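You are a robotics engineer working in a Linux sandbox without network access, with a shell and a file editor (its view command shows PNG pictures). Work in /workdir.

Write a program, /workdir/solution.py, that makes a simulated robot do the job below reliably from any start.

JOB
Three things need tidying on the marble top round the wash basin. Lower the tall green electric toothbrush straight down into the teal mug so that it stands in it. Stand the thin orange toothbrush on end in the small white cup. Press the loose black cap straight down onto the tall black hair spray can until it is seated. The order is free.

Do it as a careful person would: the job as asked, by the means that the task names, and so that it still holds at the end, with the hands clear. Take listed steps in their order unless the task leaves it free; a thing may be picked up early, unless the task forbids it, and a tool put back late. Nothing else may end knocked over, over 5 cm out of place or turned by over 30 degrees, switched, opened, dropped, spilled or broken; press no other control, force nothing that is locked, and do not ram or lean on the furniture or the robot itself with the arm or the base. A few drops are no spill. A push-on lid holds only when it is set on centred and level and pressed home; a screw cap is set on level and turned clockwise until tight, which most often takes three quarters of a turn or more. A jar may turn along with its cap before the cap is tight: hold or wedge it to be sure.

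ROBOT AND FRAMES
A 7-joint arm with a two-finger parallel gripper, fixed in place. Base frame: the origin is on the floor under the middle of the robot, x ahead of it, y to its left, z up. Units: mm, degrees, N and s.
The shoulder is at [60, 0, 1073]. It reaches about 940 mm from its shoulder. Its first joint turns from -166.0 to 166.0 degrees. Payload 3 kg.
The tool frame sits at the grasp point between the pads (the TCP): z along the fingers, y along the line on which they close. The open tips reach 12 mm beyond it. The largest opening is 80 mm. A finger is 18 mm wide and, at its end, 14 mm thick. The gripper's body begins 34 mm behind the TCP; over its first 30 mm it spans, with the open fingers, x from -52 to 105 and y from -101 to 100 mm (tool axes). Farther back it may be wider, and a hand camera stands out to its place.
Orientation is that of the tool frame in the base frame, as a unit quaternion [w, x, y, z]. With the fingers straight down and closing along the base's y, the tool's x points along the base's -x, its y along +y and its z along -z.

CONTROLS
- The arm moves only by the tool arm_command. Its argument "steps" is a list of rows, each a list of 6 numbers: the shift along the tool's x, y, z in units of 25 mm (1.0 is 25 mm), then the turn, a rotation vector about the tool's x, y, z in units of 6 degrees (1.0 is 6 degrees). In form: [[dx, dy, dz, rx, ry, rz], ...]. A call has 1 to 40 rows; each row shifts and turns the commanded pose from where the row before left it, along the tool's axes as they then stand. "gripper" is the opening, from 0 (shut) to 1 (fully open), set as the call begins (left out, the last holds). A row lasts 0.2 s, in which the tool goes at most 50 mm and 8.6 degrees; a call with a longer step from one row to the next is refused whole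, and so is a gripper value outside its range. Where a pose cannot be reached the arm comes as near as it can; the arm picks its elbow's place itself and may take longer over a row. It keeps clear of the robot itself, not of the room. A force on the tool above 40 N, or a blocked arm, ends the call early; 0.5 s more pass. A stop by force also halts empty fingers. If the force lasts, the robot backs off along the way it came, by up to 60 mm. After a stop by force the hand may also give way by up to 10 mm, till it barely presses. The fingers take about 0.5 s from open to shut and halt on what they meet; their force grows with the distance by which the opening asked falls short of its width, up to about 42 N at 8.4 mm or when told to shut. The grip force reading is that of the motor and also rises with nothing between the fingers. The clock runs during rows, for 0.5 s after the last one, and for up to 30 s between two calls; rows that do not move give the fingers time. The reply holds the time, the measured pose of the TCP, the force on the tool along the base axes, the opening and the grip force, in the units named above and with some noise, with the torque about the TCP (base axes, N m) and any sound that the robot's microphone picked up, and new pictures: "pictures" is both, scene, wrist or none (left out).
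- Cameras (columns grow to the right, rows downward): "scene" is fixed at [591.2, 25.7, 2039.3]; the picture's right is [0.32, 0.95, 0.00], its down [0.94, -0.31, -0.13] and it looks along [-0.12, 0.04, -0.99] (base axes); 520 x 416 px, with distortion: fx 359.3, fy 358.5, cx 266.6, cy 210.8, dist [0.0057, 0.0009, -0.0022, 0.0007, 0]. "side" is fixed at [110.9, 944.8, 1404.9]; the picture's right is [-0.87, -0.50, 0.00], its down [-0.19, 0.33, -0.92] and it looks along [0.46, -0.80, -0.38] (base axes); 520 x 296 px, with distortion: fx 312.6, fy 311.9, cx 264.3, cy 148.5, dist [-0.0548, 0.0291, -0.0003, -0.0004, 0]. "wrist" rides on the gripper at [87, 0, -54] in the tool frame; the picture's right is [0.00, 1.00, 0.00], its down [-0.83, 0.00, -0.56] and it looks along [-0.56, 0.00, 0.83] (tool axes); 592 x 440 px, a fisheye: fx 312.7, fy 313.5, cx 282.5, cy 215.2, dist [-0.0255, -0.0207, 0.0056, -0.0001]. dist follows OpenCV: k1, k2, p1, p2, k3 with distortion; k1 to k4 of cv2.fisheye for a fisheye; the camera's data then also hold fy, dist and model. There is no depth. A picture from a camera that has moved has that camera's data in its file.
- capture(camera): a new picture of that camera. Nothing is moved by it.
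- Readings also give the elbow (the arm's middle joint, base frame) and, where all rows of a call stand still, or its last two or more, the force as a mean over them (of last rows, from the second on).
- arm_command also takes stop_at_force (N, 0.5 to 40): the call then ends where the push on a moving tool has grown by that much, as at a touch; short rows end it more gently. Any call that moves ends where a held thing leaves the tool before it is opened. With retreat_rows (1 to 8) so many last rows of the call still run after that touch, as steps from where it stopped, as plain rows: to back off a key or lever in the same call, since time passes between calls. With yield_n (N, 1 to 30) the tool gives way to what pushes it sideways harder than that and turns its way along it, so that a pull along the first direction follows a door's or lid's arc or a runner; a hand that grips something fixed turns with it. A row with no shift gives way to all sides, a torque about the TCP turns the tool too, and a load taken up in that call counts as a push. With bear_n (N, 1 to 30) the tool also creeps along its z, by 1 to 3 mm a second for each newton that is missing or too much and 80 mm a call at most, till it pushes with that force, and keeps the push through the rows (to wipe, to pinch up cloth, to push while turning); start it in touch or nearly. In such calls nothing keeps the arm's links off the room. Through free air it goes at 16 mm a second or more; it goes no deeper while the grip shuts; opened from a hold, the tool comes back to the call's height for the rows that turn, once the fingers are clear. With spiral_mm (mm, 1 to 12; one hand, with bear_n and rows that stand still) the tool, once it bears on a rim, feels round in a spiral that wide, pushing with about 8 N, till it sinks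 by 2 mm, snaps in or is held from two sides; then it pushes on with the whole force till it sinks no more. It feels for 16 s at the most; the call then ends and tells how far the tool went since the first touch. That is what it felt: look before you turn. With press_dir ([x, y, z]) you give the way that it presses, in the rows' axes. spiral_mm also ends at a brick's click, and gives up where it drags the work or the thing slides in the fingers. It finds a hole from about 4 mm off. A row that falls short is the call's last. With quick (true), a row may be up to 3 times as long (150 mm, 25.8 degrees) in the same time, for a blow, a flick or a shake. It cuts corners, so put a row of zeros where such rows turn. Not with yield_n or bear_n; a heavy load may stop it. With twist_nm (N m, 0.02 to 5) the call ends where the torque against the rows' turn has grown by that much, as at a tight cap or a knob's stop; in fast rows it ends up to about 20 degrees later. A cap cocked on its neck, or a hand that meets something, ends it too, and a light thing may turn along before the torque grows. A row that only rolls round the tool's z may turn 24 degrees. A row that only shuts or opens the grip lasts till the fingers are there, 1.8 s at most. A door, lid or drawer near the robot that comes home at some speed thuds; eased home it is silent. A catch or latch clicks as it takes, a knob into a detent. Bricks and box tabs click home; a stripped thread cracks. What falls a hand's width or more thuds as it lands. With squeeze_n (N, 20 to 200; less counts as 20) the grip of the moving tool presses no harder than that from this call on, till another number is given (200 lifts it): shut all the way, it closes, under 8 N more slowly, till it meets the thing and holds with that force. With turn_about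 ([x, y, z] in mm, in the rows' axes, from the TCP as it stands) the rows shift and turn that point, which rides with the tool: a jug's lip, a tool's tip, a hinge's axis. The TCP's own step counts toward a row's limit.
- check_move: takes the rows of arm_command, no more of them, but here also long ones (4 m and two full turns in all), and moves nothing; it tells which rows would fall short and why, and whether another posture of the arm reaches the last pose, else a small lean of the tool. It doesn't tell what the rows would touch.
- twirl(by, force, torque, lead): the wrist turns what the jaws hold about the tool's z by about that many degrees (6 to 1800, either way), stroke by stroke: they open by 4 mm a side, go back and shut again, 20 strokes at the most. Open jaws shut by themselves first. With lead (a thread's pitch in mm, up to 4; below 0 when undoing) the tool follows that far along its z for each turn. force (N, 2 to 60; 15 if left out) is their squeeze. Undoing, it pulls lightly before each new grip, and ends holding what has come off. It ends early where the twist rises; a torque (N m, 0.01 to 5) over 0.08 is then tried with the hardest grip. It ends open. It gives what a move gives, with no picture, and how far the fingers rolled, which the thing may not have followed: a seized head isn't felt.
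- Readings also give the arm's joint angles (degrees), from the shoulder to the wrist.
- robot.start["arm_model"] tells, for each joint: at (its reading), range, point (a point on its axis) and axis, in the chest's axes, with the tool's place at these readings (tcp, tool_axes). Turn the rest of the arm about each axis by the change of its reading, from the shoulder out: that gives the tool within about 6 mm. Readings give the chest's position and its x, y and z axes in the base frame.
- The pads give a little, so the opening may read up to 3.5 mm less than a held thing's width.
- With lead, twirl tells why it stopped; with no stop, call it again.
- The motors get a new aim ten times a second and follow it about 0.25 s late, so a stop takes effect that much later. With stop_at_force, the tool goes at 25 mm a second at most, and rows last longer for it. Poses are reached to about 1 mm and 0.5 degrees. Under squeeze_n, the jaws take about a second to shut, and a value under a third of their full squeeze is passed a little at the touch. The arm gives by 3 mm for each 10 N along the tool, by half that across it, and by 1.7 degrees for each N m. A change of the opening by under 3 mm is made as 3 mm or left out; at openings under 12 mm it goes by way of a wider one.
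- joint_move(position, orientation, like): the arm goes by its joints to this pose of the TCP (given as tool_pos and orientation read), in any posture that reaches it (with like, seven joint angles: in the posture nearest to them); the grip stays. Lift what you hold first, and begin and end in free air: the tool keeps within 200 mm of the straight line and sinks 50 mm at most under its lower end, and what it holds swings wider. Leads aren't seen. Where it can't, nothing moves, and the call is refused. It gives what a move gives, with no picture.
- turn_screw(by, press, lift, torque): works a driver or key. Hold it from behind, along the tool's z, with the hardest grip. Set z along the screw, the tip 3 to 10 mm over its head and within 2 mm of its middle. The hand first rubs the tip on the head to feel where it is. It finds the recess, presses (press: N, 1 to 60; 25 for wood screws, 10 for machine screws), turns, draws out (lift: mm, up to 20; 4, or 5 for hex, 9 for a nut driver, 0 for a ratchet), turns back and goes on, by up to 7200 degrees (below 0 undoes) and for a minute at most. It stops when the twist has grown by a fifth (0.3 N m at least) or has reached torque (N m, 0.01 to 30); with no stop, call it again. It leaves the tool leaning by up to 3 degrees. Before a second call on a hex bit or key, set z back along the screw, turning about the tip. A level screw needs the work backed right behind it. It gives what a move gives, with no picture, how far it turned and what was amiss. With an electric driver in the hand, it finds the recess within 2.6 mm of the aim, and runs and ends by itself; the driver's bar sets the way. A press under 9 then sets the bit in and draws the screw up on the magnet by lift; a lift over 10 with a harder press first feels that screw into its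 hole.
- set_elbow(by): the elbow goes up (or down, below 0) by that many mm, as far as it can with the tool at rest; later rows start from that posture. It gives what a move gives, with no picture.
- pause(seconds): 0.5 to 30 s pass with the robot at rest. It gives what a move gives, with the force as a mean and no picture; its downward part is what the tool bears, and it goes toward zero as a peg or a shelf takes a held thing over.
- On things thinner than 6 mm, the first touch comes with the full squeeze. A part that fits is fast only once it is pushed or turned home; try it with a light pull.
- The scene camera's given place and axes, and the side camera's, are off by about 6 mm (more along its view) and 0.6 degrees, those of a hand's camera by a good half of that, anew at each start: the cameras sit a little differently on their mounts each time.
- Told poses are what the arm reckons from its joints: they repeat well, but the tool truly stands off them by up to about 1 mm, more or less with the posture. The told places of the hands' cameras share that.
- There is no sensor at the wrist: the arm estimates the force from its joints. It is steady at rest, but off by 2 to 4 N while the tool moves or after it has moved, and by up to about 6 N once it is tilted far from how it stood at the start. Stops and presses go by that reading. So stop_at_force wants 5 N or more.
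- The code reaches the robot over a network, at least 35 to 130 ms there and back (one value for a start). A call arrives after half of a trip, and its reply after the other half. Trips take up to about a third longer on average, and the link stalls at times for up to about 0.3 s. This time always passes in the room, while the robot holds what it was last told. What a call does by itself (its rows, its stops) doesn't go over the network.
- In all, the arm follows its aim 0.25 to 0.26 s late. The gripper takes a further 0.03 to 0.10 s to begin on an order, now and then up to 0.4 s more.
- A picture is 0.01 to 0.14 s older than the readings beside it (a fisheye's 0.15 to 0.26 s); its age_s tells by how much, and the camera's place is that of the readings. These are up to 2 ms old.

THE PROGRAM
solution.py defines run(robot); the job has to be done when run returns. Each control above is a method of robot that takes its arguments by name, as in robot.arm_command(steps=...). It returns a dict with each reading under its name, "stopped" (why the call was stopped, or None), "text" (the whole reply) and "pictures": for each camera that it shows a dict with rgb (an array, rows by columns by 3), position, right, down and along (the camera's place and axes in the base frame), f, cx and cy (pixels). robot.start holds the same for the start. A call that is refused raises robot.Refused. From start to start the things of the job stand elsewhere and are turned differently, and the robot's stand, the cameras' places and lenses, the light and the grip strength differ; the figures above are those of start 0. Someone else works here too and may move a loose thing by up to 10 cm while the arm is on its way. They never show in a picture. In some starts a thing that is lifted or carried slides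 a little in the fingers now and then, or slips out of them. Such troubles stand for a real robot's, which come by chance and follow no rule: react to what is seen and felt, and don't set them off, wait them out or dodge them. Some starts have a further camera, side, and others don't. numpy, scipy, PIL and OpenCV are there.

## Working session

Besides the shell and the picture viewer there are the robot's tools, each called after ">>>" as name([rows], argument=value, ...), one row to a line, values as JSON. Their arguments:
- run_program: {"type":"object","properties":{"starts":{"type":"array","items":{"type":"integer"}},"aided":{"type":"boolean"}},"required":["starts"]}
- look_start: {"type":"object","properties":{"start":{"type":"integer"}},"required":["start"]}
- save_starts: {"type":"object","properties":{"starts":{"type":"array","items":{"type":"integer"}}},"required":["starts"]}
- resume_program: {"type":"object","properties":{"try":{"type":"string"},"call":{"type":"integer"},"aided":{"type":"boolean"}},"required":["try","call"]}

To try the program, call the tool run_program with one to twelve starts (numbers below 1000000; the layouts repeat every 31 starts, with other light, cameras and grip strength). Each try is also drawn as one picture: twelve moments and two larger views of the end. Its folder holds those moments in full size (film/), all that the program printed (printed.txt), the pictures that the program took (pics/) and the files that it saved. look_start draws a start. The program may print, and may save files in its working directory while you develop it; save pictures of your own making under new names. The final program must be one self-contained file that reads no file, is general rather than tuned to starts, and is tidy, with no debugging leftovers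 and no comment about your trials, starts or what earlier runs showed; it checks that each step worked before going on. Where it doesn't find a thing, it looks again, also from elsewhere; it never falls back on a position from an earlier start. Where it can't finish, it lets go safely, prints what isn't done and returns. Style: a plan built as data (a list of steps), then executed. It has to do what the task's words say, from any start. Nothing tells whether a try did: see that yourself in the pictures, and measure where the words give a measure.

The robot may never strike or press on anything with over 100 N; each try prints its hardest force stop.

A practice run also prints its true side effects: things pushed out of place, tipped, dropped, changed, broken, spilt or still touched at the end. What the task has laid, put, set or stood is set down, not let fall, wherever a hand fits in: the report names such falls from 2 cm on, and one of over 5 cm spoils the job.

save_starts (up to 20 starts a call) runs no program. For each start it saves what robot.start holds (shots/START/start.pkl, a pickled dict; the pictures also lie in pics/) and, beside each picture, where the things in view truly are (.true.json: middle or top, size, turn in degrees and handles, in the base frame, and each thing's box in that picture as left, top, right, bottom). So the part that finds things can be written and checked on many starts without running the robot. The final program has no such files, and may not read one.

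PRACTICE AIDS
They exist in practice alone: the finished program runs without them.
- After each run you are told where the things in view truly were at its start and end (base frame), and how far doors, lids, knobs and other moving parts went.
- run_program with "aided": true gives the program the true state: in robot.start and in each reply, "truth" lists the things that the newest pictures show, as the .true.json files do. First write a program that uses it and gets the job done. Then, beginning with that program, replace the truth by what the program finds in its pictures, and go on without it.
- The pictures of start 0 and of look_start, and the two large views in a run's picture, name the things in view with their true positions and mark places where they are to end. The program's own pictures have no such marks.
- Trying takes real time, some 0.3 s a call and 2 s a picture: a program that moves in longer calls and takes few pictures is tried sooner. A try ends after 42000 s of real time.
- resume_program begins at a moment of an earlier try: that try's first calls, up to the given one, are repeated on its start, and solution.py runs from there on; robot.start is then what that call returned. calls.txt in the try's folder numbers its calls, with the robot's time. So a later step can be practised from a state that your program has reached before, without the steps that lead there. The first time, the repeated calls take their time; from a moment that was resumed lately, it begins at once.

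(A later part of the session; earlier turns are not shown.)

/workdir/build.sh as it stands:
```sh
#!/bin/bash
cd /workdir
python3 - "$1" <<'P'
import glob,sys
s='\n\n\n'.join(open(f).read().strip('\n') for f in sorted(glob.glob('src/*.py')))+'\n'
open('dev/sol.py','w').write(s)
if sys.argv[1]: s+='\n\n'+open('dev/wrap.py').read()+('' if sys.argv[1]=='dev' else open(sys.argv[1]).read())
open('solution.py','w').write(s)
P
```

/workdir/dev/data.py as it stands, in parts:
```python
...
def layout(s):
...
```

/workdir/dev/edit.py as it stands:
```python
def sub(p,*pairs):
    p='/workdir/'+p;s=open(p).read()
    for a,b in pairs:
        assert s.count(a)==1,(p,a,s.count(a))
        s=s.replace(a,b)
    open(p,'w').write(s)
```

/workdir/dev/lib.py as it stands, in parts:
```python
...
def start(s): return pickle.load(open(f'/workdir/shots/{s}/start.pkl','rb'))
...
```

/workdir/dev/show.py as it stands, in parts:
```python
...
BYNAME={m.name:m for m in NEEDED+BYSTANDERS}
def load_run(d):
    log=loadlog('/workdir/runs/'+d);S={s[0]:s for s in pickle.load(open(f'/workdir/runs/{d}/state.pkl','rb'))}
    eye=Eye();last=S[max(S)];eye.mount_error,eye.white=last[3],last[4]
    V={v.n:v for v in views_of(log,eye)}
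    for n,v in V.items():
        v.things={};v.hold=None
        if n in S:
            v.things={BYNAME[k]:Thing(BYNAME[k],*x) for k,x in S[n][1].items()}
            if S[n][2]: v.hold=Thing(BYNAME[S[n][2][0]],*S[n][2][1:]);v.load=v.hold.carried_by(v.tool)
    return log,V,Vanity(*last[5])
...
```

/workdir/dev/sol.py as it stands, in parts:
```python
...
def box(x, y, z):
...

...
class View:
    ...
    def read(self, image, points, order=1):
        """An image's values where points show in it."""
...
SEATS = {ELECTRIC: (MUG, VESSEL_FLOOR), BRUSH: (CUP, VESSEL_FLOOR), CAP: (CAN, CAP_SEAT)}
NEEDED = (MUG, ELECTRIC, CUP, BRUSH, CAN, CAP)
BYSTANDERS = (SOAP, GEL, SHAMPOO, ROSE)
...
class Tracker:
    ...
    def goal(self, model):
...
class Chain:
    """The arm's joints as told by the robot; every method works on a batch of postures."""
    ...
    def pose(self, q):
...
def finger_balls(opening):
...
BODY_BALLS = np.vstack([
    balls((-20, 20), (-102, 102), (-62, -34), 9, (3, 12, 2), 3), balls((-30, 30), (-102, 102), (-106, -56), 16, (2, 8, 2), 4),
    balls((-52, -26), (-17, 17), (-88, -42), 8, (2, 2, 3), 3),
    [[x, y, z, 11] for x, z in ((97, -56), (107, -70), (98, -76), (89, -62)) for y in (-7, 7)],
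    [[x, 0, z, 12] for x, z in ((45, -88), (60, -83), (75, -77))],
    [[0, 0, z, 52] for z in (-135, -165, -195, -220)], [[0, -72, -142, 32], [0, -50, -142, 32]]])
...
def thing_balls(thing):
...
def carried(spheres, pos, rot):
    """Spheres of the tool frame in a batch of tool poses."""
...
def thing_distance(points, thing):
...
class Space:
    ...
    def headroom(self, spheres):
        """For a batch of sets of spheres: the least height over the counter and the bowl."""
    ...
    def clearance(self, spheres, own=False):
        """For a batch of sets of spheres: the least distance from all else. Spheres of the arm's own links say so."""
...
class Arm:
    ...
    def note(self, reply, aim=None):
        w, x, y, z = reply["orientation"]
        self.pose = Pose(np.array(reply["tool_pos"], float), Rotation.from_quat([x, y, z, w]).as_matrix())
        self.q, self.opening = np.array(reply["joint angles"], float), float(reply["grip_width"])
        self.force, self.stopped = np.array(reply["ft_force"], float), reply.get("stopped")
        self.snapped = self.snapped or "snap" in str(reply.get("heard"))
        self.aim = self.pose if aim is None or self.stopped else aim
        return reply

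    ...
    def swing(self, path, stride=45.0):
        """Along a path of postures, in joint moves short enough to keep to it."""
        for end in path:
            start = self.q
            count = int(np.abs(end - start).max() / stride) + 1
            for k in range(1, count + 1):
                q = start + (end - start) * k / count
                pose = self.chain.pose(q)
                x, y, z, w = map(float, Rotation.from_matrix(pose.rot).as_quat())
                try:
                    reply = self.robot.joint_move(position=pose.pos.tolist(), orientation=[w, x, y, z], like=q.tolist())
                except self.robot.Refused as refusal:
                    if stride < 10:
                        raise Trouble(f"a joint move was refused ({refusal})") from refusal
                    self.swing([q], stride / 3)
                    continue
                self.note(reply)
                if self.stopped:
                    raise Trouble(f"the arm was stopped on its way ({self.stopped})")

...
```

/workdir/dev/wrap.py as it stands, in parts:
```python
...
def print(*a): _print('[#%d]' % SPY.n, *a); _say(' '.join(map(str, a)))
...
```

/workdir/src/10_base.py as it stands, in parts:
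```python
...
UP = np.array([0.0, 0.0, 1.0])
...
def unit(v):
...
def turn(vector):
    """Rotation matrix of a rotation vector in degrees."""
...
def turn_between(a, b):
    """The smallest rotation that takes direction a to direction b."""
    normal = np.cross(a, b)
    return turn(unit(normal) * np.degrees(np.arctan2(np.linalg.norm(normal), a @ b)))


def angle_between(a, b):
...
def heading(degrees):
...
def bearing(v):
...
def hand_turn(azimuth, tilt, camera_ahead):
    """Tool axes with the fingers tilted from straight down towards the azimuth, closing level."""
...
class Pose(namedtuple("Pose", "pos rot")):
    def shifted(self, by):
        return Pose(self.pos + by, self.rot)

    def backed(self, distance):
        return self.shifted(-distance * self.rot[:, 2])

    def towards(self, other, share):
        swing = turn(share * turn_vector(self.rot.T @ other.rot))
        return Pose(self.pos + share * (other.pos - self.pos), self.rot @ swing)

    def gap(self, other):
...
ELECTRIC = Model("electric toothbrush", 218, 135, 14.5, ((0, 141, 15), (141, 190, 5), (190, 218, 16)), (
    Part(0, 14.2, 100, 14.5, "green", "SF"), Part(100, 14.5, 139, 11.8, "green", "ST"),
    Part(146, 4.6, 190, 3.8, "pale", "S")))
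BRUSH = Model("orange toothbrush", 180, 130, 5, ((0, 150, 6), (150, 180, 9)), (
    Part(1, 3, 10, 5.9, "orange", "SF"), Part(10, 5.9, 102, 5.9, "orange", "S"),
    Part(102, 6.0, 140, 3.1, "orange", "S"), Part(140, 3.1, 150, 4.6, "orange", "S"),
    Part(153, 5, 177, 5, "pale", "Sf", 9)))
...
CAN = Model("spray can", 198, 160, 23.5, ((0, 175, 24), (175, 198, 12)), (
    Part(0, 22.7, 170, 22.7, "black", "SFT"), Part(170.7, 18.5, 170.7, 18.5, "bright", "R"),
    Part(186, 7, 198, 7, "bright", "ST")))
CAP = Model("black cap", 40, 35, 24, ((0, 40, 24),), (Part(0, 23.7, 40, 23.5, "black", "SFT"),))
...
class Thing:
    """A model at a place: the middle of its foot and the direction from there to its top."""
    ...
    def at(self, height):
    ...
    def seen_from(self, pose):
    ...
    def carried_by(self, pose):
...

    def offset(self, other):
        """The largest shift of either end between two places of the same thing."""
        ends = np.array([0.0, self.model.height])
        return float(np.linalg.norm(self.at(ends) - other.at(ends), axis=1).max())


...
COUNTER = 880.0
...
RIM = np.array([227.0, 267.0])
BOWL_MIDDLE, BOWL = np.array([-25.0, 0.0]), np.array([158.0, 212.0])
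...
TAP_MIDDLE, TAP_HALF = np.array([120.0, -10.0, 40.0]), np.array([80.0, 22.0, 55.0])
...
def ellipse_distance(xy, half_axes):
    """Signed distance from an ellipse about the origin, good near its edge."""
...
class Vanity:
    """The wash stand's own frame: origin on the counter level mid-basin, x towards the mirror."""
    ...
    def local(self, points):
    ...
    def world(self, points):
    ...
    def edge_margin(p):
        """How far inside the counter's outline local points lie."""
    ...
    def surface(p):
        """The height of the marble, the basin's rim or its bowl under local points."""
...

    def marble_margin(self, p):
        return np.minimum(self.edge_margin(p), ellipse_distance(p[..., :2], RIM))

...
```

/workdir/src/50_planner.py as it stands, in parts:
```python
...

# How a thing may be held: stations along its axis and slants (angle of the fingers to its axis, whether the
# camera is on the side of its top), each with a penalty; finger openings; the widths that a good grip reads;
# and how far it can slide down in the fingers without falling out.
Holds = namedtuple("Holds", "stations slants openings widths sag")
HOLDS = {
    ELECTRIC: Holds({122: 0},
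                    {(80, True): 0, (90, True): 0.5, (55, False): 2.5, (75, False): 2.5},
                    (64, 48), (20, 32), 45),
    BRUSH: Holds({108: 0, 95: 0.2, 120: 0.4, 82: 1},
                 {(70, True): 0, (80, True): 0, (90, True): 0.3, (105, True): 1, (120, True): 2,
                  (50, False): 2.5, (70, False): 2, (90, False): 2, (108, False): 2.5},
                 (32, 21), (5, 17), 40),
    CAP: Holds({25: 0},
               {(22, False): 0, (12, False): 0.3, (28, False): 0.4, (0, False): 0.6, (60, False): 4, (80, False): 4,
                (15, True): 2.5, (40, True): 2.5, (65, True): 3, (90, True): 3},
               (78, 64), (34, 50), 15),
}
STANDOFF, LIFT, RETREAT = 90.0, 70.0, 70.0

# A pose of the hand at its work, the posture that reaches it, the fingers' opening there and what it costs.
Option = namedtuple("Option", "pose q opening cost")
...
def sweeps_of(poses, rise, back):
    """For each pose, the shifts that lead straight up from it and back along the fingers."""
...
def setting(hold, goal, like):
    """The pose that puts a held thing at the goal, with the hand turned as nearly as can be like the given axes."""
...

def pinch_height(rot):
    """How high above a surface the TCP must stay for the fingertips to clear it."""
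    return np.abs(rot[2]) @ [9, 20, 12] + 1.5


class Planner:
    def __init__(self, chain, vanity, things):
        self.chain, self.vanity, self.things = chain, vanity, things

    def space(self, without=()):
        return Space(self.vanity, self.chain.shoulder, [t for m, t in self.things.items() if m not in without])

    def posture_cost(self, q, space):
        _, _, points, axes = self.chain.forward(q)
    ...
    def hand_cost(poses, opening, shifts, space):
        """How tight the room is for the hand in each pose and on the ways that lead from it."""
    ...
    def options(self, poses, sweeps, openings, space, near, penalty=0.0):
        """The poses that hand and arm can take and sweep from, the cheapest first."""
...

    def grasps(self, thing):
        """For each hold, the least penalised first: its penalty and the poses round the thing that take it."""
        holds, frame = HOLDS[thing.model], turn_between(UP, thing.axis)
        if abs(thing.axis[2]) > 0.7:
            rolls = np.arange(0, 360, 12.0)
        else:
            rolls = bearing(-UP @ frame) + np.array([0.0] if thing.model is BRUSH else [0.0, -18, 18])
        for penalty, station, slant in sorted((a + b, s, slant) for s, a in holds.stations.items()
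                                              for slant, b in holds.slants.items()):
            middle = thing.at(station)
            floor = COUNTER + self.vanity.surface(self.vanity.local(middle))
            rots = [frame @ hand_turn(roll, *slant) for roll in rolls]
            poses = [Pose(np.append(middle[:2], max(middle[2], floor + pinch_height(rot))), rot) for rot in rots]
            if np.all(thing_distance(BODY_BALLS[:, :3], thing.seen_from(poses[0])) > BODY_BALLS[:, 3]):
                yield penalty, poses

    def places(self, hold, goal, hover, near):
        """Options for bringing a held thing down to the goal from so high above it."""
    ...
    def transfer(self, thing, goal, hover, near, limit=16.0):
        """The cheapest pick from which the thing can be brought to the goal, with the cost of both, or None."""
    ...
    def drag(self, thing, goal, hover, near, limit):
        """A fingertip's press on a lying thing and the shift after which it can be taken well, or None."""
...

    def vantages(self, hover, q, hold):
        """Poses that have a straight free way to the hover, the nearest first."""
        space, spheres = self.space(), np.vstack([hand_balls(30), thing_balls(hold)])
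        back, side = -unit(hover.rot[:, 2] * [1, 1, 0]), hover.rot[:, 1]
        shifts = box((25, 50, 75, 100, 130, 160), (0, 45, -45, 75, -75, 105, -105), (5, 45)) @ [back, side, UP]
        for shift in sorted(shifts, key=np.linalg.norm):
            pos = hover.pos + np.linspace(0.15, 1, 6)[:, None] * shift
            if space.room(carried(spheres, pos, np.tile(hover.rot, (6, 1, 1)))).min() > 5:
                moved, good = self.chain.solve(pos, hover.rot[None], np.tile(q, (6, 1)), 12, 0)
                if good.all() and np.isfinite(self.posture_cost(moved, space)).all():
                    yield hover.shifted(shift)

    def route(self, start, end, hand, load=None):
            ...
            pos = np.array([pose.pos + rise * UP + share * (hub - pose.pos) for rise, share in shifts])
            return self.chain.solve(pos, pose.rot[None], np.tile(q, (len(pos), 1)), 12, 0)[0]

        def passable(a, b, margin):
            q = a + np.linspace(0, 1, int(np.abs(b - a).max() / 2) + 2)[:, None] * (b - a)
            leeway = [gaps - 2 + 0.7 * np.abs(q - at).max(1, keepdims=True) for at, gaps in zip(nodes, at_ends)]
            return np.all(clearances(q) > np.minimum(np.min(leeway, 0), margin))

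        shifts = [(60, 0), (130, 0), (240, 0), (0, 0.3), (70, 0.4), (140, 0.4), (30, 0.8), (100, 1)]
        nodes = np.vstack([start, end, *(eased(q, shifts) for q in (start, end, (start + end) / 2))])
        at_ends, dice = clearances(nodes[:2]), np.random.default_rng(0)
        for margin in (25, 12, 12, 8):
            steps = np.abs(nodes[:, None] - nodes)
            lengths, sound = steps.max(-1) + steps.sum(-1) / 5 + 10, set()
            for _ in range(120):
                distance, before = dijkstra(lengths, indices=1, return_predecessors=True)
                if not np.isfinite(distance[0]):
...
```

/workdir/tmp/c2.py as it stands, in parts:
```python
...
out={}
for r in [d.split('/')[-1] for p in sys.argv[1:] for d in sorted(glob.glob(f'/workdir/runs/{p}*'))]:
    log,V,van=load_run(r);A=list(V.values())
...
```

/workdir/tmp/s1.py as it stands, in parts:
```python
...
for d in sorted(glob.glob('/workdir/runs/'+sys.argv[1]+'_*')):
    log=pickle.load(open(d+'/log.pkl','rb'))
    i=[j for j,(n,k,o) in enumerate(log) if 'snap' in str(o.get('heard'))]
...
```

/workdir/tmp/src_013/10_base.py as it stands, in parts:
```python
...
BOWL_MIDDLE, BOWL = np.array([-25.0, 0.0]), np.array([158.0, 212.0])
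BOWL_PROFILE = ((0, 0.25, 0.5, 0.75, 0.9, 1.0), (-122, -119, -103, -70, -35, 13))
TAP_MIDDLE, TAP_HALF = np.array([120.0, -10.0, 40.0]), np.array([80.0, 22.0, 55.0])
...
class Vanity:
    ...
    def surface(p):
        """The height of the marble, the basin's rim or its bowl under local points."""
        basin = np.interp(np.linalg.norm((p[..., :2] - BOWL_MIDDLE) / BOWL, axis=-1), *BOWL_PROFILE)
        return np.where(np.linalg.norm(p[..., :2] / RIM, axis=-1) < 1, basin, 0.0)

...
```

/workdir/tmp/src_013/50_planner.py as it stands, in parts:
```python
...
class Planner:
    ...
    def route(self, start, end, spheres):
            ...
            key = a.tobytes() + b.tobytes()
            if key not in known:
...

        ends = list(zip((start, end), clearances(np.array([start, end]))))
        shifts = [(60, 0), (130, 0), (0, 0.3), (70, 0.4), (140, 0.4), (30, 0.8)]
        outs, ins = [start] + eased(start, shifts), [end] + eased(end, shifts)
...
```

>>> run_program(starts=[23], aided=true)

```text
start 23: the program ran to its end; ended at 334 s after 140 calls; force stops 0; side effects: none; picture: runs/019_start23/film.png
truly, at the start (base frame, mm): electric toothbrush middle [557.0, 510.0, 989.0], turned 124.0 degrees; toothbrush middle [595.0, 605.0, 889.0], turned -174.0 degrees; rinsing cup top [630.0, 538.0, 884.0], turned 180.0 degrees; hair spray can middle [727.0, -145.0, 979.0], turned -94.0 degrees
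truly, at the end (base frame, mm): electric toothbrush middle [557.0, 510.0, 989.0], turned 124.0 degrees; tooth mug top [730.0, 533.0, 884.0], turned 180.0 degrees; toothbrush middle [595.0, 605.0, 889.0], turned -174.0 degrees; rinsing cup top [630.0, 538.0, 884.0], turned 180.0 degrees; hair spray can middle [727.0, -145.0, 979.0], turned -94.0 degrees; basin tap lever middle [716.0, 145.0, 957.0], turned to -0.0 degrees (shut 0.0, open 28.0); rinsing cup middle [630.0, 538.0, 915.0], turned 180.0 degrees; basin plug middle [573.0, 155.0, 755.0], turned -180.0 degrees; tooth mug middle [730.0, 533.0, 928.0], turned 180.0 degrees; soap dispenser middle [798.0, -54.0, 956.0], turned -120.0 degrees; soap dispenser pump middle [789.0, -49.0, 1057.0], slid to -0.0 (shut 0.0, open 14.0)
truly, parts that move: shower gel flip cap turns from 0 (shut) to 130 (open) degrees: -0 at the start, -0 to -0 on the way, -0 at the end; soap dispenser pump slides from 0 (shut) to 14 (open) mm: -0 at the start, -0 to -0 on the way, -0 at the end; shampoo flip cap turns from 0 (shut) to 130 (open) degrees: -0 at the start, -0 to -0 on the way, -0 at the end; basin tap lever turns from 0 (shut) to 28 (open) degrees: -0 at the start, -0 to -0 on the way, -0 at the end; shower wall-side door turns from 0 (shut) to 36 (open) degrees: 31 at the start, 31 to 31 on the way, 31 at the end; vanity centre door turns from 0 (shut) to 88 (open) degrees: 0 at the start, 0 to 0 on the way, 0 at the end; vanity second door turns from 0 (shut) to 88 (open) degrees: 0 at the start, 0 to 0 on the way, 0 at the end; vanity fifth door turns from 0 (shut) to 88 (open) degrees: 0 at the start, 0 to 0 on the way, 0 at the end
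[#19] vanity [555.4133284  156.13131817 880.        ] 0.07619736460285448
[#28] probe -150 0 az 180.0 tilt 30 tcp [-149.6   -0.   -51.7] model -60 F [ 1.  -0.3  0.6]
[#32] probe -130 0 az 180.0 tilt 15 tcp [-1.298e+02  1.000e-01 -7.820e+01] model -81 F [-0.1 -0.6  2. ]
[#36] probe -110 0 az 180.0 tilt 0 tcp [-1.087e+02 -1.000e-01 -9.520e+01] model -98 F [ 0.2 -1.6  0.4]
[#40] probe -90 0 az 180.0 tilt 0 tcp [-89.8   0.4 -99.7] model -109 F [-0.6 -2.4 -0.6]
[#41] no free way for the arm
[#41] no free way for the arm
[#41] skip -17 0
[#41] skip 15 0
[#41] skip -25 -180
[#53] probe -25 -160 az 270.0 tilt 30 tcp [ -25.3 -158.   -79.3] model -69 F [ 0.  -0.9  0.4]
[#57] probe -25 -140 az 270.0 tilt 15 tcp [ -25.3 -139.5  -95.3] model -82 F [-0.4  0.2  0.3]
[#61] probe -25 -115 az 270.0 tilt 15 tcp [ -25.2 -115.   -99.7] model -97 F [-0.6 -0.5 -0.1]
[#65] probe -25 -90 az 270.0 tilt 0 tcp [ -24.9  -89.8 -103.6] model -108 F [0.4 0.2 1.8]
[#66] skip -25 -65
[#74] probe -25 -40 az 30.0 tilt 0 tcp [ -25.2  -39.9 -112.9] model -120 F [-0.9  0.3  0.7]
[#80] probe -25 40 az 0.0 tilt 0 tcp [ -25.1   40.  -111.3] model -120 F [-0.4 -0.9 -0.7]
[#89] probe -25 65 az 90.0 tilt 0 tcp [ -24.7   64.6 -107.5] model -115 F [ 0.9 -1.7  0. ]
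[#93] probe -25 90 az 90.0 tilt 0 tcp [ -25.    90.6 -103.1] model -108 F [-1.7  0.1 -0.9]
[#97] probe -25 115 az 90.0 tilt 15 tcp [-25.7 115.2 -99.1] model -97 F [-0.6  0.6 -0.8]
[#101] probe -25 140 az 90.0 tilt 15 tcp [-25.6 140.2 -94.9] model -82 F [-0.8 -0.6  2.3]
[#105] probe -25 160 az 90.0 tilt 30 tcp [-24.8 159.4 -74.3] model -69 F [-0.7 -1.  -0.6]
[#106] skip -25 180
[#111] probe -65 50 az 180.0 tilt 0 tcp [ -65.5   50.1 -102.4] model -113 F [ 0.  -1.6 -0.4]
[#117] probe -90 85 az 150.0 tilt 0 tcp [-89.7  85.1 -95.1] model -93 F [-1.1 -2.5  0.5]
[#122] probe -110 115 az 150.0 tilt 30 tcp [-109.3  114.3  -66.5] model -67 F [ 0.5 -0.4  0.8]
[#126] probe -125 140 az 150.0 tilt 0 tcp [-124.6  140.1  -21.4] model -28 F [-0.6 -0.4  1. ]
[#134] probe 15 60 az 0.0 tilt 15 tcp [  15.5   60.2 -108.8] model -111 F [ 0.7 -0.9  0.4]
[#135] skip 40 90
[#135] skip 60 120
[#139] probe 75 145 az 30.0 tilt 0 tcp [ 74.5 145.5  -4.3] model -20 F [-1.7 -0.3  0.3]
[#140] skip 55 60
[#140] skip 85 70
cpu 28 s
```

```bash
cd /workdir; export OMP_NUM_THREADS=1 OPENBLAS_NUM_THREADS=1
python3 - <<'E'
import sys; sys.path.insert(0,'dev')
from edit import sub
sub('src/10_base.py',
("BOWL_PROFILE = ((0, 0.25, 0.5, 0.75, 0.9, 1.0), (-122, -119, -103, -70, -35, 13))",
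 "# Heights in the bowl: of its wall by the share of the way out, and of its floor by the distance from the plug.\n"
 "BOWL_WALL = ((0.6, 0.7, 0.97, 1.0, 1.01), (-140, -107, -35, -10, 13))\n"
 "PLUG, BOWL_FLOOR = np.array([17.0, 0.0]), ((17, 21, 200), (-120, -133, -96))"),
("""        basin = np.interp(np.linalg.norm((p[..., :2] - BOWL_MIDDLE) / BOWL, axis=-1), *BOWL_PROFILE)
        return np.where(np.linalg.norm(p[..., :2] / RIM, axis=-1) < 1, basin, 0.0)""",
"""        wall = np.interp(np.linalg.norm((p[..., :2] - BOWL_MIDDLE) / BOWL, axis=-1), *BOWL_WALL)
        floor = np.interp(np.linalg.norm(p[..., :2] - PLUG, axis=-1), *BOWL_FLOOR)
        return np.where(np.linalg.norm(p[..., :2] / RIM, axis=-1) < 1, np.maximum(wall, floor), 0.0)"""))
sub('src/50_planner.py',("shifts = [(60, 0), (130, 0), (0, 0.3)","shifts = [(60, 0), (130, 0), (240, 0), (0, 0.3)"))
E
./build.sh dev
cat > dev/mc.py <<'E'
"""mc.py KIND N [seed]: planner coverage for random places. KIND: moved, brush, electric, cap (+ _basin)"""
import sys,time; sys.path.insert(0,'/workdir/dev')
from data import *
import pickle,os
if os.path.exists('/workdir/tmp/layouts.pkl'): LAY=pickle.load(open('/workdir/tmp/layouts.pkl','rb'))
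else:
    LAY={}
    for s in range(31):
        L=layout(s)
        if L and all(m in L[1] for m in NEEDED): LAY[s]=((*L[0].origin[:2],L[0].yaw),{m.name:(t.foot,t.axis) for m,t in L[1].items()})
    pickle.dump(LAY,open('/workdir/tmp/layouts.pkl','wb'))
BY={m.name:m for m in NEEDED+BYSTANDERS}
HOV={ELECTRIC:145,BRUSH:115,CAP:50};Q0=np.array([0,-30,0,110,0,90,0.])
def goal_of(th,m): return Thing(m,th[SEATS[m][0]].at(SEATS[m][1]),UP)
def sample(kind,seed):
    r=np.random.default_rng(seed);s=int(r.choice(list(LAY)));van=Vanity(*LAY[s][0]);th={BY[k]:Thing(BY[k],*v) for k,v in LAY[s][1].items()}
    m={'moved':BRUSH,'brush':BRUSH,'electric':ELECTRIC,'cap':CAP}[kind.split('_')[0]]
    if m is not ELECTRIC: th[ELECTRIC]=goal_of(th,ELECTRIC)
    if m is CAP: th[BRUSH]=goal_of(th,BRUSH)
    P=Planner(Chain(lib.start(s)),van,th);sp=P.space(without=[m]);old=th[m];H=m.height
    for _ in range(3000):
        a=heading(r.uniform(0,360));up=m is CAP and r.random()<.6
        if kind=='moved': a=old.axis;c=old.at(H/2)+heading(r.uniform(0,360))*r.uniform(45,100)
        elif 'basin' in kind: c=van.world([17,0,0]+heading(r.uniform(0,360))*r.uniform(20+m.rest_height,85 if m is BRUSH else 55))
        else: c=old.at(H/2)+(goal_of(th,m).foot-old.at(H/2))*r.random()+heading(r.uniform(0,360))*r.uniform(0,130)
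        rest=lambda p,h:np.append(p[:2],880+van.surface(van.local(p))+h)
        if up:
            f=rest(c,0);n=UP if 'basin' not in kind else unit(UP+.208*unit((van.world([17,0,0])-c)*[1,1,0]))
            t=Thing(m,f,n) if r.random()<.4 else Thing(m,f+H*n,-n)
        else:
            f,e=rest(c-a*H/2,m.rest_height),rest(c+a*H/2,m.rest_height);t=Thing(m,f,unit(e-f))
        line=t.at(np.linspace(0,H,15));loc=van.local(line);rad=np.interp(np.linspace(0,H,15),[0,m.core,m.core+8,H],[m.rest_height]*2+[5 if m is ELECTRIC else m.rest_height]*2)
        if 'basin' in kind:
            if not up and (loc[:,2]-van.surface(loc)-rad).min()<-2: continue
        elif van.marble_margin(loc[3:-3]).min()<(8 if m is not CAP else 15) or ellipse_distance(loc[:,:2],RIM).min()<m.rest_height: continue
        if sp.clearance(np.column_stack([line,rad])[None])[0]<-3: continue
        th[m]=t;return s,P,t,goal_of(th,m)
    return sample(kind,seed+100000)
def desc(pick,th):
    h=th.seen_from(pick.pose)
    return f's{-h.foot@h.axis:.0f} t{angle_between(-h.axis,UP):.0f}{"A" if h.axis[0]>0 else "B"} w{pick.opening} c{pick.cost:.1f}'
def where(P,t): return f'{P.vanity.local(t.at(t.model.height/2)).round()} tilt{t.tilt:.0f} b{bearing(t.axis@P.vanity.rot):.0f}'
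E
cat > tmp/m1.py <<'E'
import sys; sys.path.insert(0,'/workdir/dev')
from mc import *
kind,n=sys.argv[1],int(sys.argv[2]);res=[];t0=time.time()
for k in range(n):
    s,P,t,g=sample(kind,k);o=P.transfer(t,g,HOV[t.model],Q0);r='direct' if o else 'none'
    if not o and t.model is BRUSH and 'basin' not in kind and P.drag(t,g,115,Q0,21): r='drag'
    res.append(r)
    if r=='none' and t.model is not CAP: print(k,s,where(P,t),flush=True)
print(kind,{r:res.count(r) for r in set(res)},f'{(time.time()-t0)/n:.1f}s each')
E
python3 -c "
import sys; sys.path.insert(0,'dev'); import mc; print(list(mc.LAY))"
(python3 tmp/m1.py moved 60; python3 tmp/m1.py brush_basin 20) > tmp/o1 2>&1 & (python3 tmp/m1.py electric 40; python3 tmp/m1.py electric_basin 20;python3 tmp/m1.py brush 40) > tmp/o2 2>&1; wait; cat tmp/o1 tmp/o2
```

```text
[0, 1, 2, 3, 4, 5, 6, 7, 8, 9, 10, 11, 12, 13, 14, 15, 16, 17, 18, 19, 20, 21, 22, 23, 24, 26, 27]
1 12 [194. 365.   5.] tilt90 b-4
7 26 [ 64. 347.   5.] tilt90 b180
8 19 [167. 377.   5.] tilt90 b8
16 14 [187. 359.   5.] tilt90 b-166
32 23 [136. 433.   5.] tilt90 b-174
33 23 [ 88. 466.   5.] tilt90 b-174
39 27 [181. 345.   5.] tilt90 b159
58 13 [170. 346.   5.] tilt90 b152
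moved {'none': 8, 'drag': 28, 'direct': 24} 2.0s each
0 22 [  42.    7. -113.] tilt90 b97
1 12 [ 51.  70. -59.] tilt54 b-18
2 22 [  29.  -29. -105.] tilt99 b107
3 21 [  36.  -59. -103.] tilt103 b85
4 19 [ -35.   51. -108.] tilt89 b-141
5 18 [ -25.   -4. -112.] tilt91 b-69
6 12 [ -27.  -48. -110.] tilt94 b-5
7 26 [ 19. -35. -89.] tilt71 b-37
9 11 [ -40.  -43. -109.] tilt93 b103
10 20 [  33.  -30. -113.] tilt93 b75
12 16 [ 24.  30. -83.] tilt67 b26
13 24 [ 29. -33. -90.] tilt70 b-52
14 4 [ -3. -76. -91.] tilt105 b130
15 26 [   1.   23. -114.] tilt94 b-66
16 14 [ 46.  48. -81.] tilt114 b-121
17 20 [ -27.  -17. -113.] tilt95 b58
18 24 [  11.   30. -114.] tilt94 b-102
19 15 [ 12.  29. -99.] tilt83 b-27
brush_basin {'none': 18, 'direct': 2} 0.1s each
0 22 [ 89. 318.  14.] tilt90 b-31
1 12 [-10. 391.  14.] tilt90 b-13
2 22 [160. 378.  14.] tilt90 b-176
3 21 [ 51. 426.  14.] tilt90 b19
4 19 [138. 376.  14.] tilt90 b178
5 18 [ -7. 383.  14.] tilt90 b-24
6 12 [106. 356.  14.] tilt90 b-165
7 26 [133. 327.  14.] tilt90 b-175
8 19 [-10. 402.  14.] tilt90 b119
11 3 [ 18. 387.  14.] tilt90 b6
12 16 [ 37. 450.  14.] tilt90 b-169
13 24 [  9. 439.  14.] tilt90 b1
15 26 [168. 317.  14.] tilt90 b-9
17 20 [198. 346.  14.] tilt90 b47
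18 24 [146. 300.  14.] tilt90 b-21
19 15 [102. 383.  14.] tilt90 b159
20 24 [ -3. 420.  14.] tilt90 b30
21 8 [ 42. 439.  14.] tilt90 b7
25 13 [  4. 365.  14.] tilt90 b0
26 23 [125. 344.  14.] tilt90 b99
28 17 [ -2. 370.  14.] tilt90 b-51
29 26 [ -5. 376.  14.] tilt90 b37
30 2 [162. 443.  14.] tilt90 b179
32 23 [117. 282.  14.] tilt90 b-10
33 23 [118. 298.  14.] tilt90 b153
34 1 [112. 336.  14.] tilt90 b-13
35 2 [257. 339.  14.] tilt90 b98
36 10 [  5. 424.  14.] tilt90 b-24
38 6 [ 19. 392.  14.] tilt90 b-12
electric {'none': 29, 'direct': 11} 0.1s each
0 22 [ 51.   9. -91.] tilt94 b97
2 22 [ 32. -37. -78.] tilt105 b107
3 21 [ 32. -46. -90.] tilt100 b85
5 18 [-23.  -4. -99.] tilt91 b-69
7 26 [ 15. -33. -60.] tilt65 b-37
9 11 [-23. -31. -98.] tilt92 b103
10 20 [  35.  -33. -100.] tilt93 b75
12 16 [ 17.  28. -49.] tilt59 b26
13 24 [ 27. -30. -66.] tilt67 b-52
14 4 [  4. -53. -73.] tilt105 b130
15 26 [  -3.   30. -100.] tilt94 b-66
16 14 [   4.  -36. -100.] tilt94 b67
17 20 [ -22.  -15. -100.] tilt94 b58
18 24 [ 10.  37. -91.] tilt98 b-102
19 15 [ 10.  36. -74.] tilt79 b-27
electric_basin {'none': 15, 'direct': 5} 0.1s each
7 26 [ 68. 352.   5.] tilt90 b168
15 26 [145. 344.   5.] tilt90 b-66
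27 0 [ 55. 444.   5.] tilt90 b-20
28 17 [133. 363.   5.] tilt90 b119
brush {'drag': 16, 'direct': 20, 'none': 4} 1.8s each
```

```bash
cd /workdir; export OMP_NUM_THREADS=1 OPENBLAS_NUM_THREADS=1; cat > dev/carry.py <<'E'
"""carry.py PREFIX: where loads travel"""
import sys,glob; sys.path.insert(0,'/workdir/dev')
from show import *
tot={}
for d in sorted(sum((glob.glob(f'/workdir/runs/{p}*') for p in sys.argv[1:]),[])):
    log=pickle.load(open(d+'/log.pkl','rb'));S={s[0]:s for s in pickle.load(open(d+'/state.pkl','rb'))};van=Vanity(*S[max(S)][5]);ch=Chain(log[0][2]);hold=None;prev=log[0][2];out={}
    for n,k,o in log[1:]:
        if hold and k.get('gripper',0)>0: hold=None
        if hold and n=='joint_move':
            m=hold.model;a,b=np.array(prev['joint angles']),np.array(o['joint angles']);dt=(o['time_s']-prev['time_s'])/8
            for s in np.linspace(0,1,8):
                p=van.local(hold.carried_by(ch.pose(a+s*(b-a))).at(m.height*.45))
                z='floor' if van.edge_margin(p)<0 else 'bowl' if van.surface(p)<0 else 'marble'
                e=out.setdefault(m.name[:6],{});e[z]=e.get(z,0)+dt;e['top']=max(e.get('top',0),p[2])
        if k['n'] in S: hold=S[k['n']][2] and Thing(BYNAME[S[k['n']][2][0]],*S[k['n']][2][1:]) or (hold if hold and not S[k['n']][2] and False else None)
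        prev=o
    print(d.split('/')[-1],{k:{z:round(x) for z,x in e.items()} for k,e in out.items()})
E
python3 dev/carry.py 014 017
```

```text
014_start11 {'electr': {'marble': 2, 'top': 252}, 'orange': {'marble': 7, 'top': 224}, 'black ': {'marble': 6, 'top': 244}}
014_start12 {'electr': {'marble': 3, 'top': 348}, 'orange': {'marble': 7, 'top': 205}, 'black ': {'marble': 4, 'top': 243}}
014_start13 {'electr': {'marble': 2, 'top': 253}, 'orange': {'marble': 8, 'top': 205}, 'black ': {'marble': 4, 'top': 242}}
014_start14 {'electr': {'marble': 2, 'top': 251}, 'orange': {'marble': 6, 'top': 284}, 'black ': {'marble': 3, 'top': 244}}
014_start15 {'electr': {'marble': 2, 'top': 252}, 'orange': {'marble': 6, 'top': 205}, 'black ': {'marble': 4, 'top': 252}}
014_start16 {'electr': {'marble': 3, 'top': 252}, 'orange': {'marble': 7, 'top': 221}, 'black ': {'marble': 5, 'top': 245}}
014_start17 {'electr': {'marble': 2, 'top': 252}, 'orange': {'marble': 7, 'top': 206}, 'black ': {'marble': 3, 'top': 242}}
014_start8 {'electr': {'marble': 5, 'top': 260}, 'orange': {'marble': 8, 'top': 259}, 'black ': {'marble': 6, 'top': 317}}
017_start15 {'electr': {'marble': 2, 'top': 252}, 'orange': {'marble': 6, 'top': 206}, 'black ': {'marble': 4, 'top': 251}}
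017_start18 {'electr': {'marble': 2, 'top': 252}, 'orange': {'marble': 5, 'top': 227}, 'black ': {'marble': 4, 'top': 283}}
017_start19 {'electr': {'marble': 3, 'top': 252}, 'orange': {'marble': 6, 'top': 205}, 'black ': {'marble': 42, 'top': 273}}
017_start20 {'electr': {'marble': 3, 'top': 251}, 'orange': {'marble': 6, 'top': 205}, 'black ': {'marble': 4, 'top': 276}}
017_start21 {'electr': {'marble': 2, 'top': 252}, 'orange': {'marble': 5, 'top': 222}, 'black ': {'marble': 4, 'top': 243}}
017_start22 {'electr': {'marble': 4, 'top': 252}, 'orange': {'marble': 12, 'top': 259, 'bowl': 1}, 'black ': {'marble': 3, 'top': 276}}
017_start23 {'electr': {'marble': 1, 'top': 168}, 'black ': {'marble': 3, 'top': 277}}
017_start8 {'electr': {'marble': 3, 'top': 252}, 'orange': {'marble': 7, 'top': 204}, 'black ': {'marble': 6, 'top': 243}}
```

```bash
cd /workdir; export OMP_NUM_THREADS=1 OPENBLAS_NUM_THREADS=1; cp -r src tmp/src_017; python3 - <<'E'
import sys,re; sys.path.insert(0,'dev')
from edit import sub
sub('src/10_base.py',
('''    """The smallest rotation that takes direction a to direction b."""
    normal = np.cross(a, b)''','''    """The smallest rotation that takes direction a to direction b; the nudge picks one if they are opposite."""
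    normal = np.cross(a, b + 1e-7)'''),
('''    def offset(self, other):''','''    def shifted(self, by):
        return replace(self, foot=self.foot + by)

    def gripped_at(self, pose):
        """The place in the tool frame once the shutting fingers have centred the thing and squared it up."""
        held = self.seen_from(pose)
        station, axis = -held.foot @ held.axis, unit(held.axis * [1, 0, 1])
        return replace(self, foot=held.at(station) * [1, 0, 1] - station * axis, axis=axis)

    def offset(self, other):'''),
('''    def marble_margin(self, p):''','''    def height(self, points):
        """How high points of the base frame are above what lies under them."""
        p = self.local(points)
        return p[..., 2] - self.surface(p)

    def marble_margin(self, p):'''))
s=open('src/50_planner.py').read()
a=s.index('# How a thing may be held');b=s.index('STANDOFF, LIFT')
s=s[:a]+'''# How a thing may be held: stations along its axis and slants (angle of the fingers to its axis, whether the
# camera is on the side of its top), each with a penalty; finger openings; the widths that a good grip reads;
# how far it can slide down in the fingers without falling out; and where a fingertip may press on it as it lies.
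Holds = namedtuple("Holds", "stations slants openings widths sag presses")
HOLDS = {
    ELECTRIC: Holds({122: 0, 75: 4, 45: 5},
                    {(80, True): 0, (90, True): 0.5, (105, True): 2, (120, True): 2.5, (135, True): 3,
                     (45, False): 3, (55, False): 2.5, (75, False): 2.5, (90, False): 3, (108, False): 3},
                    (64, 48, 38), (20, 32), 45, (65, 40, 15, 130)),
    BRUSH: Holds({108: 0, 95: 0.2, 120: 0.4, 82: 1, 55: 5, 30: 6},
                 {(70, True): 0, (80, True): 0, (90, True): 0.3, (105, True): 1, (120, True): 2, (135, True): 3,
                  (50, False): 2.5, (70, False): 2, (90, False): 2, (108, False): 2.5},
                 (32, 21), (5, 17), 40, (80, 55, 105, 30, 12, 130)),
    CAP: Holds({25: 0, 15: 4},
               {(22, False): 0, (12, False): 0.3, (28, False): 0.4, (0, False): 0.6, (40, False): 2, (60, False): 3,
                (80, False): 4, (15, True): 2.5, (40, True): 2.5, (65, True): 3, (90, True): 3,
                (118, False): 4, (135, False): 5, (160, False): 5, (150, True): 4, (180, True): 5},
               (78, 64), (34, 50), 15, (20,)),
}
'''+s[b:]
a=s.index('def pinch_height');b=s.index('class Planner')
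s=s[:a]+'''def spread(points, apart, count):
    """The first so many of some points that lie well apart from each other."""
    chosen = []
    for point in points:
        if len(chosen) < count and all(np.linalg.norm(point - other) > apart for other in chosen):
            chosen.append(point)
    return chosen


'''+s[b:]
a=s.index('    def grasps(');b=s.index('    def vantages(')
s=s[:a]+'''    def clear_of_ground(self, pose, opening):
        """The pose, raised until the fingertips are free, or None if they then fail to reach down to its place."""
        fingers = carried(finger_balls(opening), pose.pos[None], pose.rot[None])[0]
        rise = max(1.5 - np.min(self.vanity.height(fingers[:, :3]) - fingers[:, 3]), 0)
        return pose.shifted(rise * UP) if rise < np.abs(pose.rot[2]) @ [9, 0, 12] - 1 else None

    def grasps(self, thing):
        """For each hold, the least penalised first: its penalty and the poses round the thing that take it."""
        holds, frame = HOLDS[thing.model], turn_between(UP, thing.axis)
        if abs(thing.axis[2]) > 0.7:
            turns = [frame @ turn(roll * UP) for roll in np.arange(0, 360, 12.0)]
        else:
            lean = 9 if thing.model is BRUSH else 18
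            turns = [frame @ turn((bearing(-UP @ frame) + roll) * UP) for roll in (0, -lean, lean)]
            if SKEW and thing.model is BRUSH:
                turns += [turn(skew * UP) @ rot for rot in turns for skew in SKEW]
        for penalty, station, slant in sorted((a + b, s, slant) for s, a in holds.stations.items()
                                              for slant, b in holds.slants.items()):
            poses = [Pose(thing.at(station), rot @ hand_turn(0, *slant)) for rot in turns]
            poses = list(filter(None, (self.clear_of_ground(pose, holds.openings[0]) for pose in poses)))
            if poses and np.all(thing_distance(BODY_BALLS[:, :3], thing.gripped_at(poses[0])) > BODY_BALLS[:, 3]):
                yield penalty, poses

    def places(self, hold, goal, hover, near):
        """Options for bringing a held thing down to the goal from so high above it."""
        level = turn_between(hold.axis, goal.axis)
        level = turn(goal.axis * bearing(np.array([np.cross(goal.axis, level[:, 1]), level[:, 1]])[:, 2] * [-1, 1])) @ level if goal.tilt > 45 and goal.tilt < 135 else level
        poses = [setting(hold, goal, turn(goal.axis * roll) @ level) for roll in np.arange(0, 360, 10.0)]
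        space = self.space(without=[hold.model] + ([CAN] if goal.foot[2] > COUNTER + 100 else []))
        return self.options(poses, sweeps_of(poses, hover, RETREAT), HOLDS[hold.model].openings, space, near)

    def transfer(self, thing, goal, hover, near, limit=18.0):
        """The cheapest pick from which the thing can be brought to the goal, with the cost of both, or None."""
        best, space, openings = None, self.space(without=[thing.model]), HOLDS[thing.model].openings
        for penalty, poses in self.grasps(thing):
            if penalty + 1.5 > limit:
                break
            picks = self.options(poses, sweeps_of(poses, LIFT, STANDOFF), openings, space, near, penalty)
            if picks and picks[0].cost + 0.5 < limit:
                places = self.places(thing.gripped_at(picks[0].pose), goal, hover, picks[0].q)
                for pick, place in itertools.product(picks[:5], places[:5]):
                    cost = pick.cost + place.cost + np.abs(pick.q - place.q).max() / 200
                    if cost < limit:
                        limit, best = cost, pick._replace(cost=cost)
        return best

    def rests(self, thing):
        """Places on the open marble for setting a thing down, upright ones first."""
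        model, space, spots = thing.model, self.space(without=[thing.model]), self.vanity.spots(15)
        spots = spots[self.vanity.marble_margin(self.vanity.local(spots)) > 35]
        room = space.clearance(np.pad(spots + 120 * UP, ((0, 0), (0, 1)))[:, None])
        spots = spread(spots[np.argsort(np.linalg.norm(spots - thing.foot, axis=1) / 15 - np.minimum(room, 130))], 70, 4)
        for axis in (UP, *heading(self.vanity.yaw + np.arange(0, 360, 45.0)), -UP):
            height = model.height / 2 if axis[2] else model.rest_height
            for spot in spots if axis[2] == 0 or model is CAP or model is ELECTRIC and axis[2] > 0 else ():
                rest = Thing(model, spot + (height + 3) * UP - axis * model.height / 2, axis)
                ends = self.vanity.local(rest.at(np.array([0.2, 0.8]) * model.height))
                if space.clearance(thing_balls(rest)[None])[0] > 8 and self.vanity.edge_margin(ends).min() > 15:
                    yield rest

    def restage(self, thing, goal, hover, near):
        """A pick and a place on the marble from where the thing is better to take, or None."""
        for rest in self.rests(thing):
            pick = self.transfer(thing, rest, LIFT, near)
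            if pick and (thing.foot[2] < COUNTER if rest.tilt > 135 else self.transfer(rest, goal, hover, near, 12)):
                return pick, rest
        return None

    def slides(self, thing):
        """Shifts that are open to a thing where it lies and give the hand room, the likeliest first."""
        space, model, middle = self.space(without=[thing.model]), thing.model, thing.at(thing.model.height / 2)
        shifts = box(*[np.arange(-286, 287, 13.0)] * 2, [0])
        if model is not BRUSH and abs(thing.axis[2]) < 0.7:
            # Anything round rolls from under the fingers, except along its length.
            shifts = np.outer(np.arange(-286, 287, 13.0), thing.axis)
        shifts[:, 2] += self.vanity.height(middle) - self.vanity.height(middle + shifts)
        line = thing.at(np.linspace(0.15, 0.8, 5) * model.height)
        shifts = shifts[self.vanity.edge_margin(self.vanity.local(line + shifts[:, None])).min(1) > 10]
        body = thing_balls(thing)[None]
        least, lowest = min(space.clearance(body)[0] - 0.5, 4), min(space.headroom(body)[0], 0) - 6
        for share in np.linspace(0.1, 1, 10):
            moved = body + np.pad(share * shifts, ((0, 0), (0, 1)))[:, None]
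            level = np.abs(self.vanity.height(middle + share * shifts) - self.vanity.height(middle)) < 4
            shifts = shifts[level & (space.clearance(moved) > least) & (space.headroom(moved) > lowest)]
        cost = np.full(len(shifts), np.inf)
        for penalty, poses in itertools.islice(self.grasps(thing), 14):
            for pose in poses[::3] if len(shifts) else ():
                moved = [pose.shifted(shift + 2 * UP) for shift in shifts]
                sweeps = sweeps_of(moved, LIFT, STANDOFF)
                cost = np.minimum(cost, penalty + self.hand_cost(moved, HOLDS[model].openings[0], sweeps, space))
        order = np.argsort(cost + np.linalg.norm(shifts, axis=1) / 200)
        return spread(shifts[order[np.isfinite(cost[order])]], 30, 12)

    def press(self, points, shift, space, near):
        """The best option, or None, for setting the shut fingertips on one of some points and sliding them so far."""
        slants = ((0, False), (15, False), (28, False), (45, False), (15, True), (30, True), (50, True))
        rots = [hand_turn(azimuth, *slant) for slant in slants for azimuth in np.arange(0, 360, 15.0)]
        poses = [Pose(point - rot @ [-9 * np.sign(rot[2, 0].round(3)), 0, 12], rot) for point in points for rot in rots]
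        penalty = [0.5 * k + abs(rot[2, 0]) for k in range(len(points)) for rot in rots]
        sweeps = np.array([[STANDOFF * UP, shift, shift + STANDOFF * UP]] * len(poses))
        return next(iter(self.options(poses, sweeps, (0,), space, near, penalty)), None)

    def drag(self, thing, goal, hover, near, limit):
        """A fingertip's press on a thing and the shift after which it can be taken well, or None."""
        best, space, model = None, self.space(without=[thing.model]), thing.model
        rise = model.height / 2 if abs(thing.axis[2]) > 0.7 else model.rest_height
        points = thing.at(np.array(HOLDS[model].presses)) + rise * UP
        for shift in self.slides(thing):
            fare = 2 + np.linalg.norm(shift) / 200
            press = fare + 1.5 < limit and self.press(points, shift, space, near)
            after = press and self.transfer(thing.shifted(shift), goal, hover, near, limit - fare - press.cost / 2)
            if after:
                limit, best = fare + press.cost / 2 + after.cost, (press, shift)
        return best

'''+s[b:]
s=s.replace("STANDOFF, LIFT","SKEW = ()\nSTANDOFF, LIFT",1)
s=s.replace("""        level = turn(goal.axis * bearing(np.array([np.cross(goal.axis, level[:, 1]), level[:, 1]])[:, 2] * [-1, 1])) @ level if goal.tilt > 45 and goal.tilt < 135 else level
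""","")
open('src/50_planner.py','w').write(s)
E
./build.sh dev
sed -i "s/            if not up and (loc\[:,2\]-van.surface(loc)-rad).min()<-2: continue/            if not up and ((loc[:,2]-van.surface(loc)-rad).min()<-2 or abs(t.tilt-90)>15): continue/; s/r.uniform(20+m.rest_height,85 if m is BRUSH else 55)/r.uniform(20+m.rest_height,120 if m is BRUSH else 55)/" dev/mc.py
cat > tmp/m1.py <<'E'
import sys; sys.path.insert(0,'/workdir/dev')
from mc import *
kind,n=sys.argv[1],int(sys.argv[2]);res=[];t0=time.time()
if len(sys.argv)>3: sol.SKEW=(-35,35)
for k in range(n):
    s,P,t,g=sample(kind,k);H=HOV[t.model];o=P.transfer(t,g,H,Q0);r='direct' if o else 'none'
    if not o and t.tilt<135 and P.drag(t,g,H,Q0,21): r='drag'
    if r=='none' and P.restage(t,g,H,Q0): r='restage'
    res.append(r)
    if r=='none': print(k,s,where(P,t),flush=True)
print(kind,{r:res.count(r) for r in set(res)},f'{(time.time()-t0)/n:.1f}s each')
E
(timeout 550 python3 tmp/m1.py moved 60) > tmp/o1 2>&1 & (timeout 250 python3 tmp/m1.py brush_basin 20; timeout 300 python3 tmp/m1.py brush_basin 20 skew) > tmp/o2 2>&1; wait; cat tmp/o1 tmp/o2
```

```text
32 23 [136. 433.   5.] tilt90 b-174
44 18 [-54. 273.   5.] tilt90 b13
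57 1 [ 77. 270.   5.] tilt90 b-11
moved {'direct': 22, 'drag': 35, 'none': 3} 2.9s each
0 22 [  43.    7. -113.] tilt90 b97
7 26 [  35.  -19. -105.] tilt99 b108
9 11 [ -62.  -60. -105.] tilt94 b103
10 20 [  35.  -35. -113.] tilt94 b75
13 24 [  30.  -31. -107.] tilt98 b103
brush_basin {'drag': 8, 'none': 5, 'direct': 7} 1.7s each
0 22 [  43.    7. -113.] tilt90 b97
7 26 [  35.  -19. -105.] tilt99 b108
13 24 [  30.  -31. -107.] tilt98 b103
brush_basin {'drag': 5, 'direct': 12, 'none': 3} 2.1s each
```

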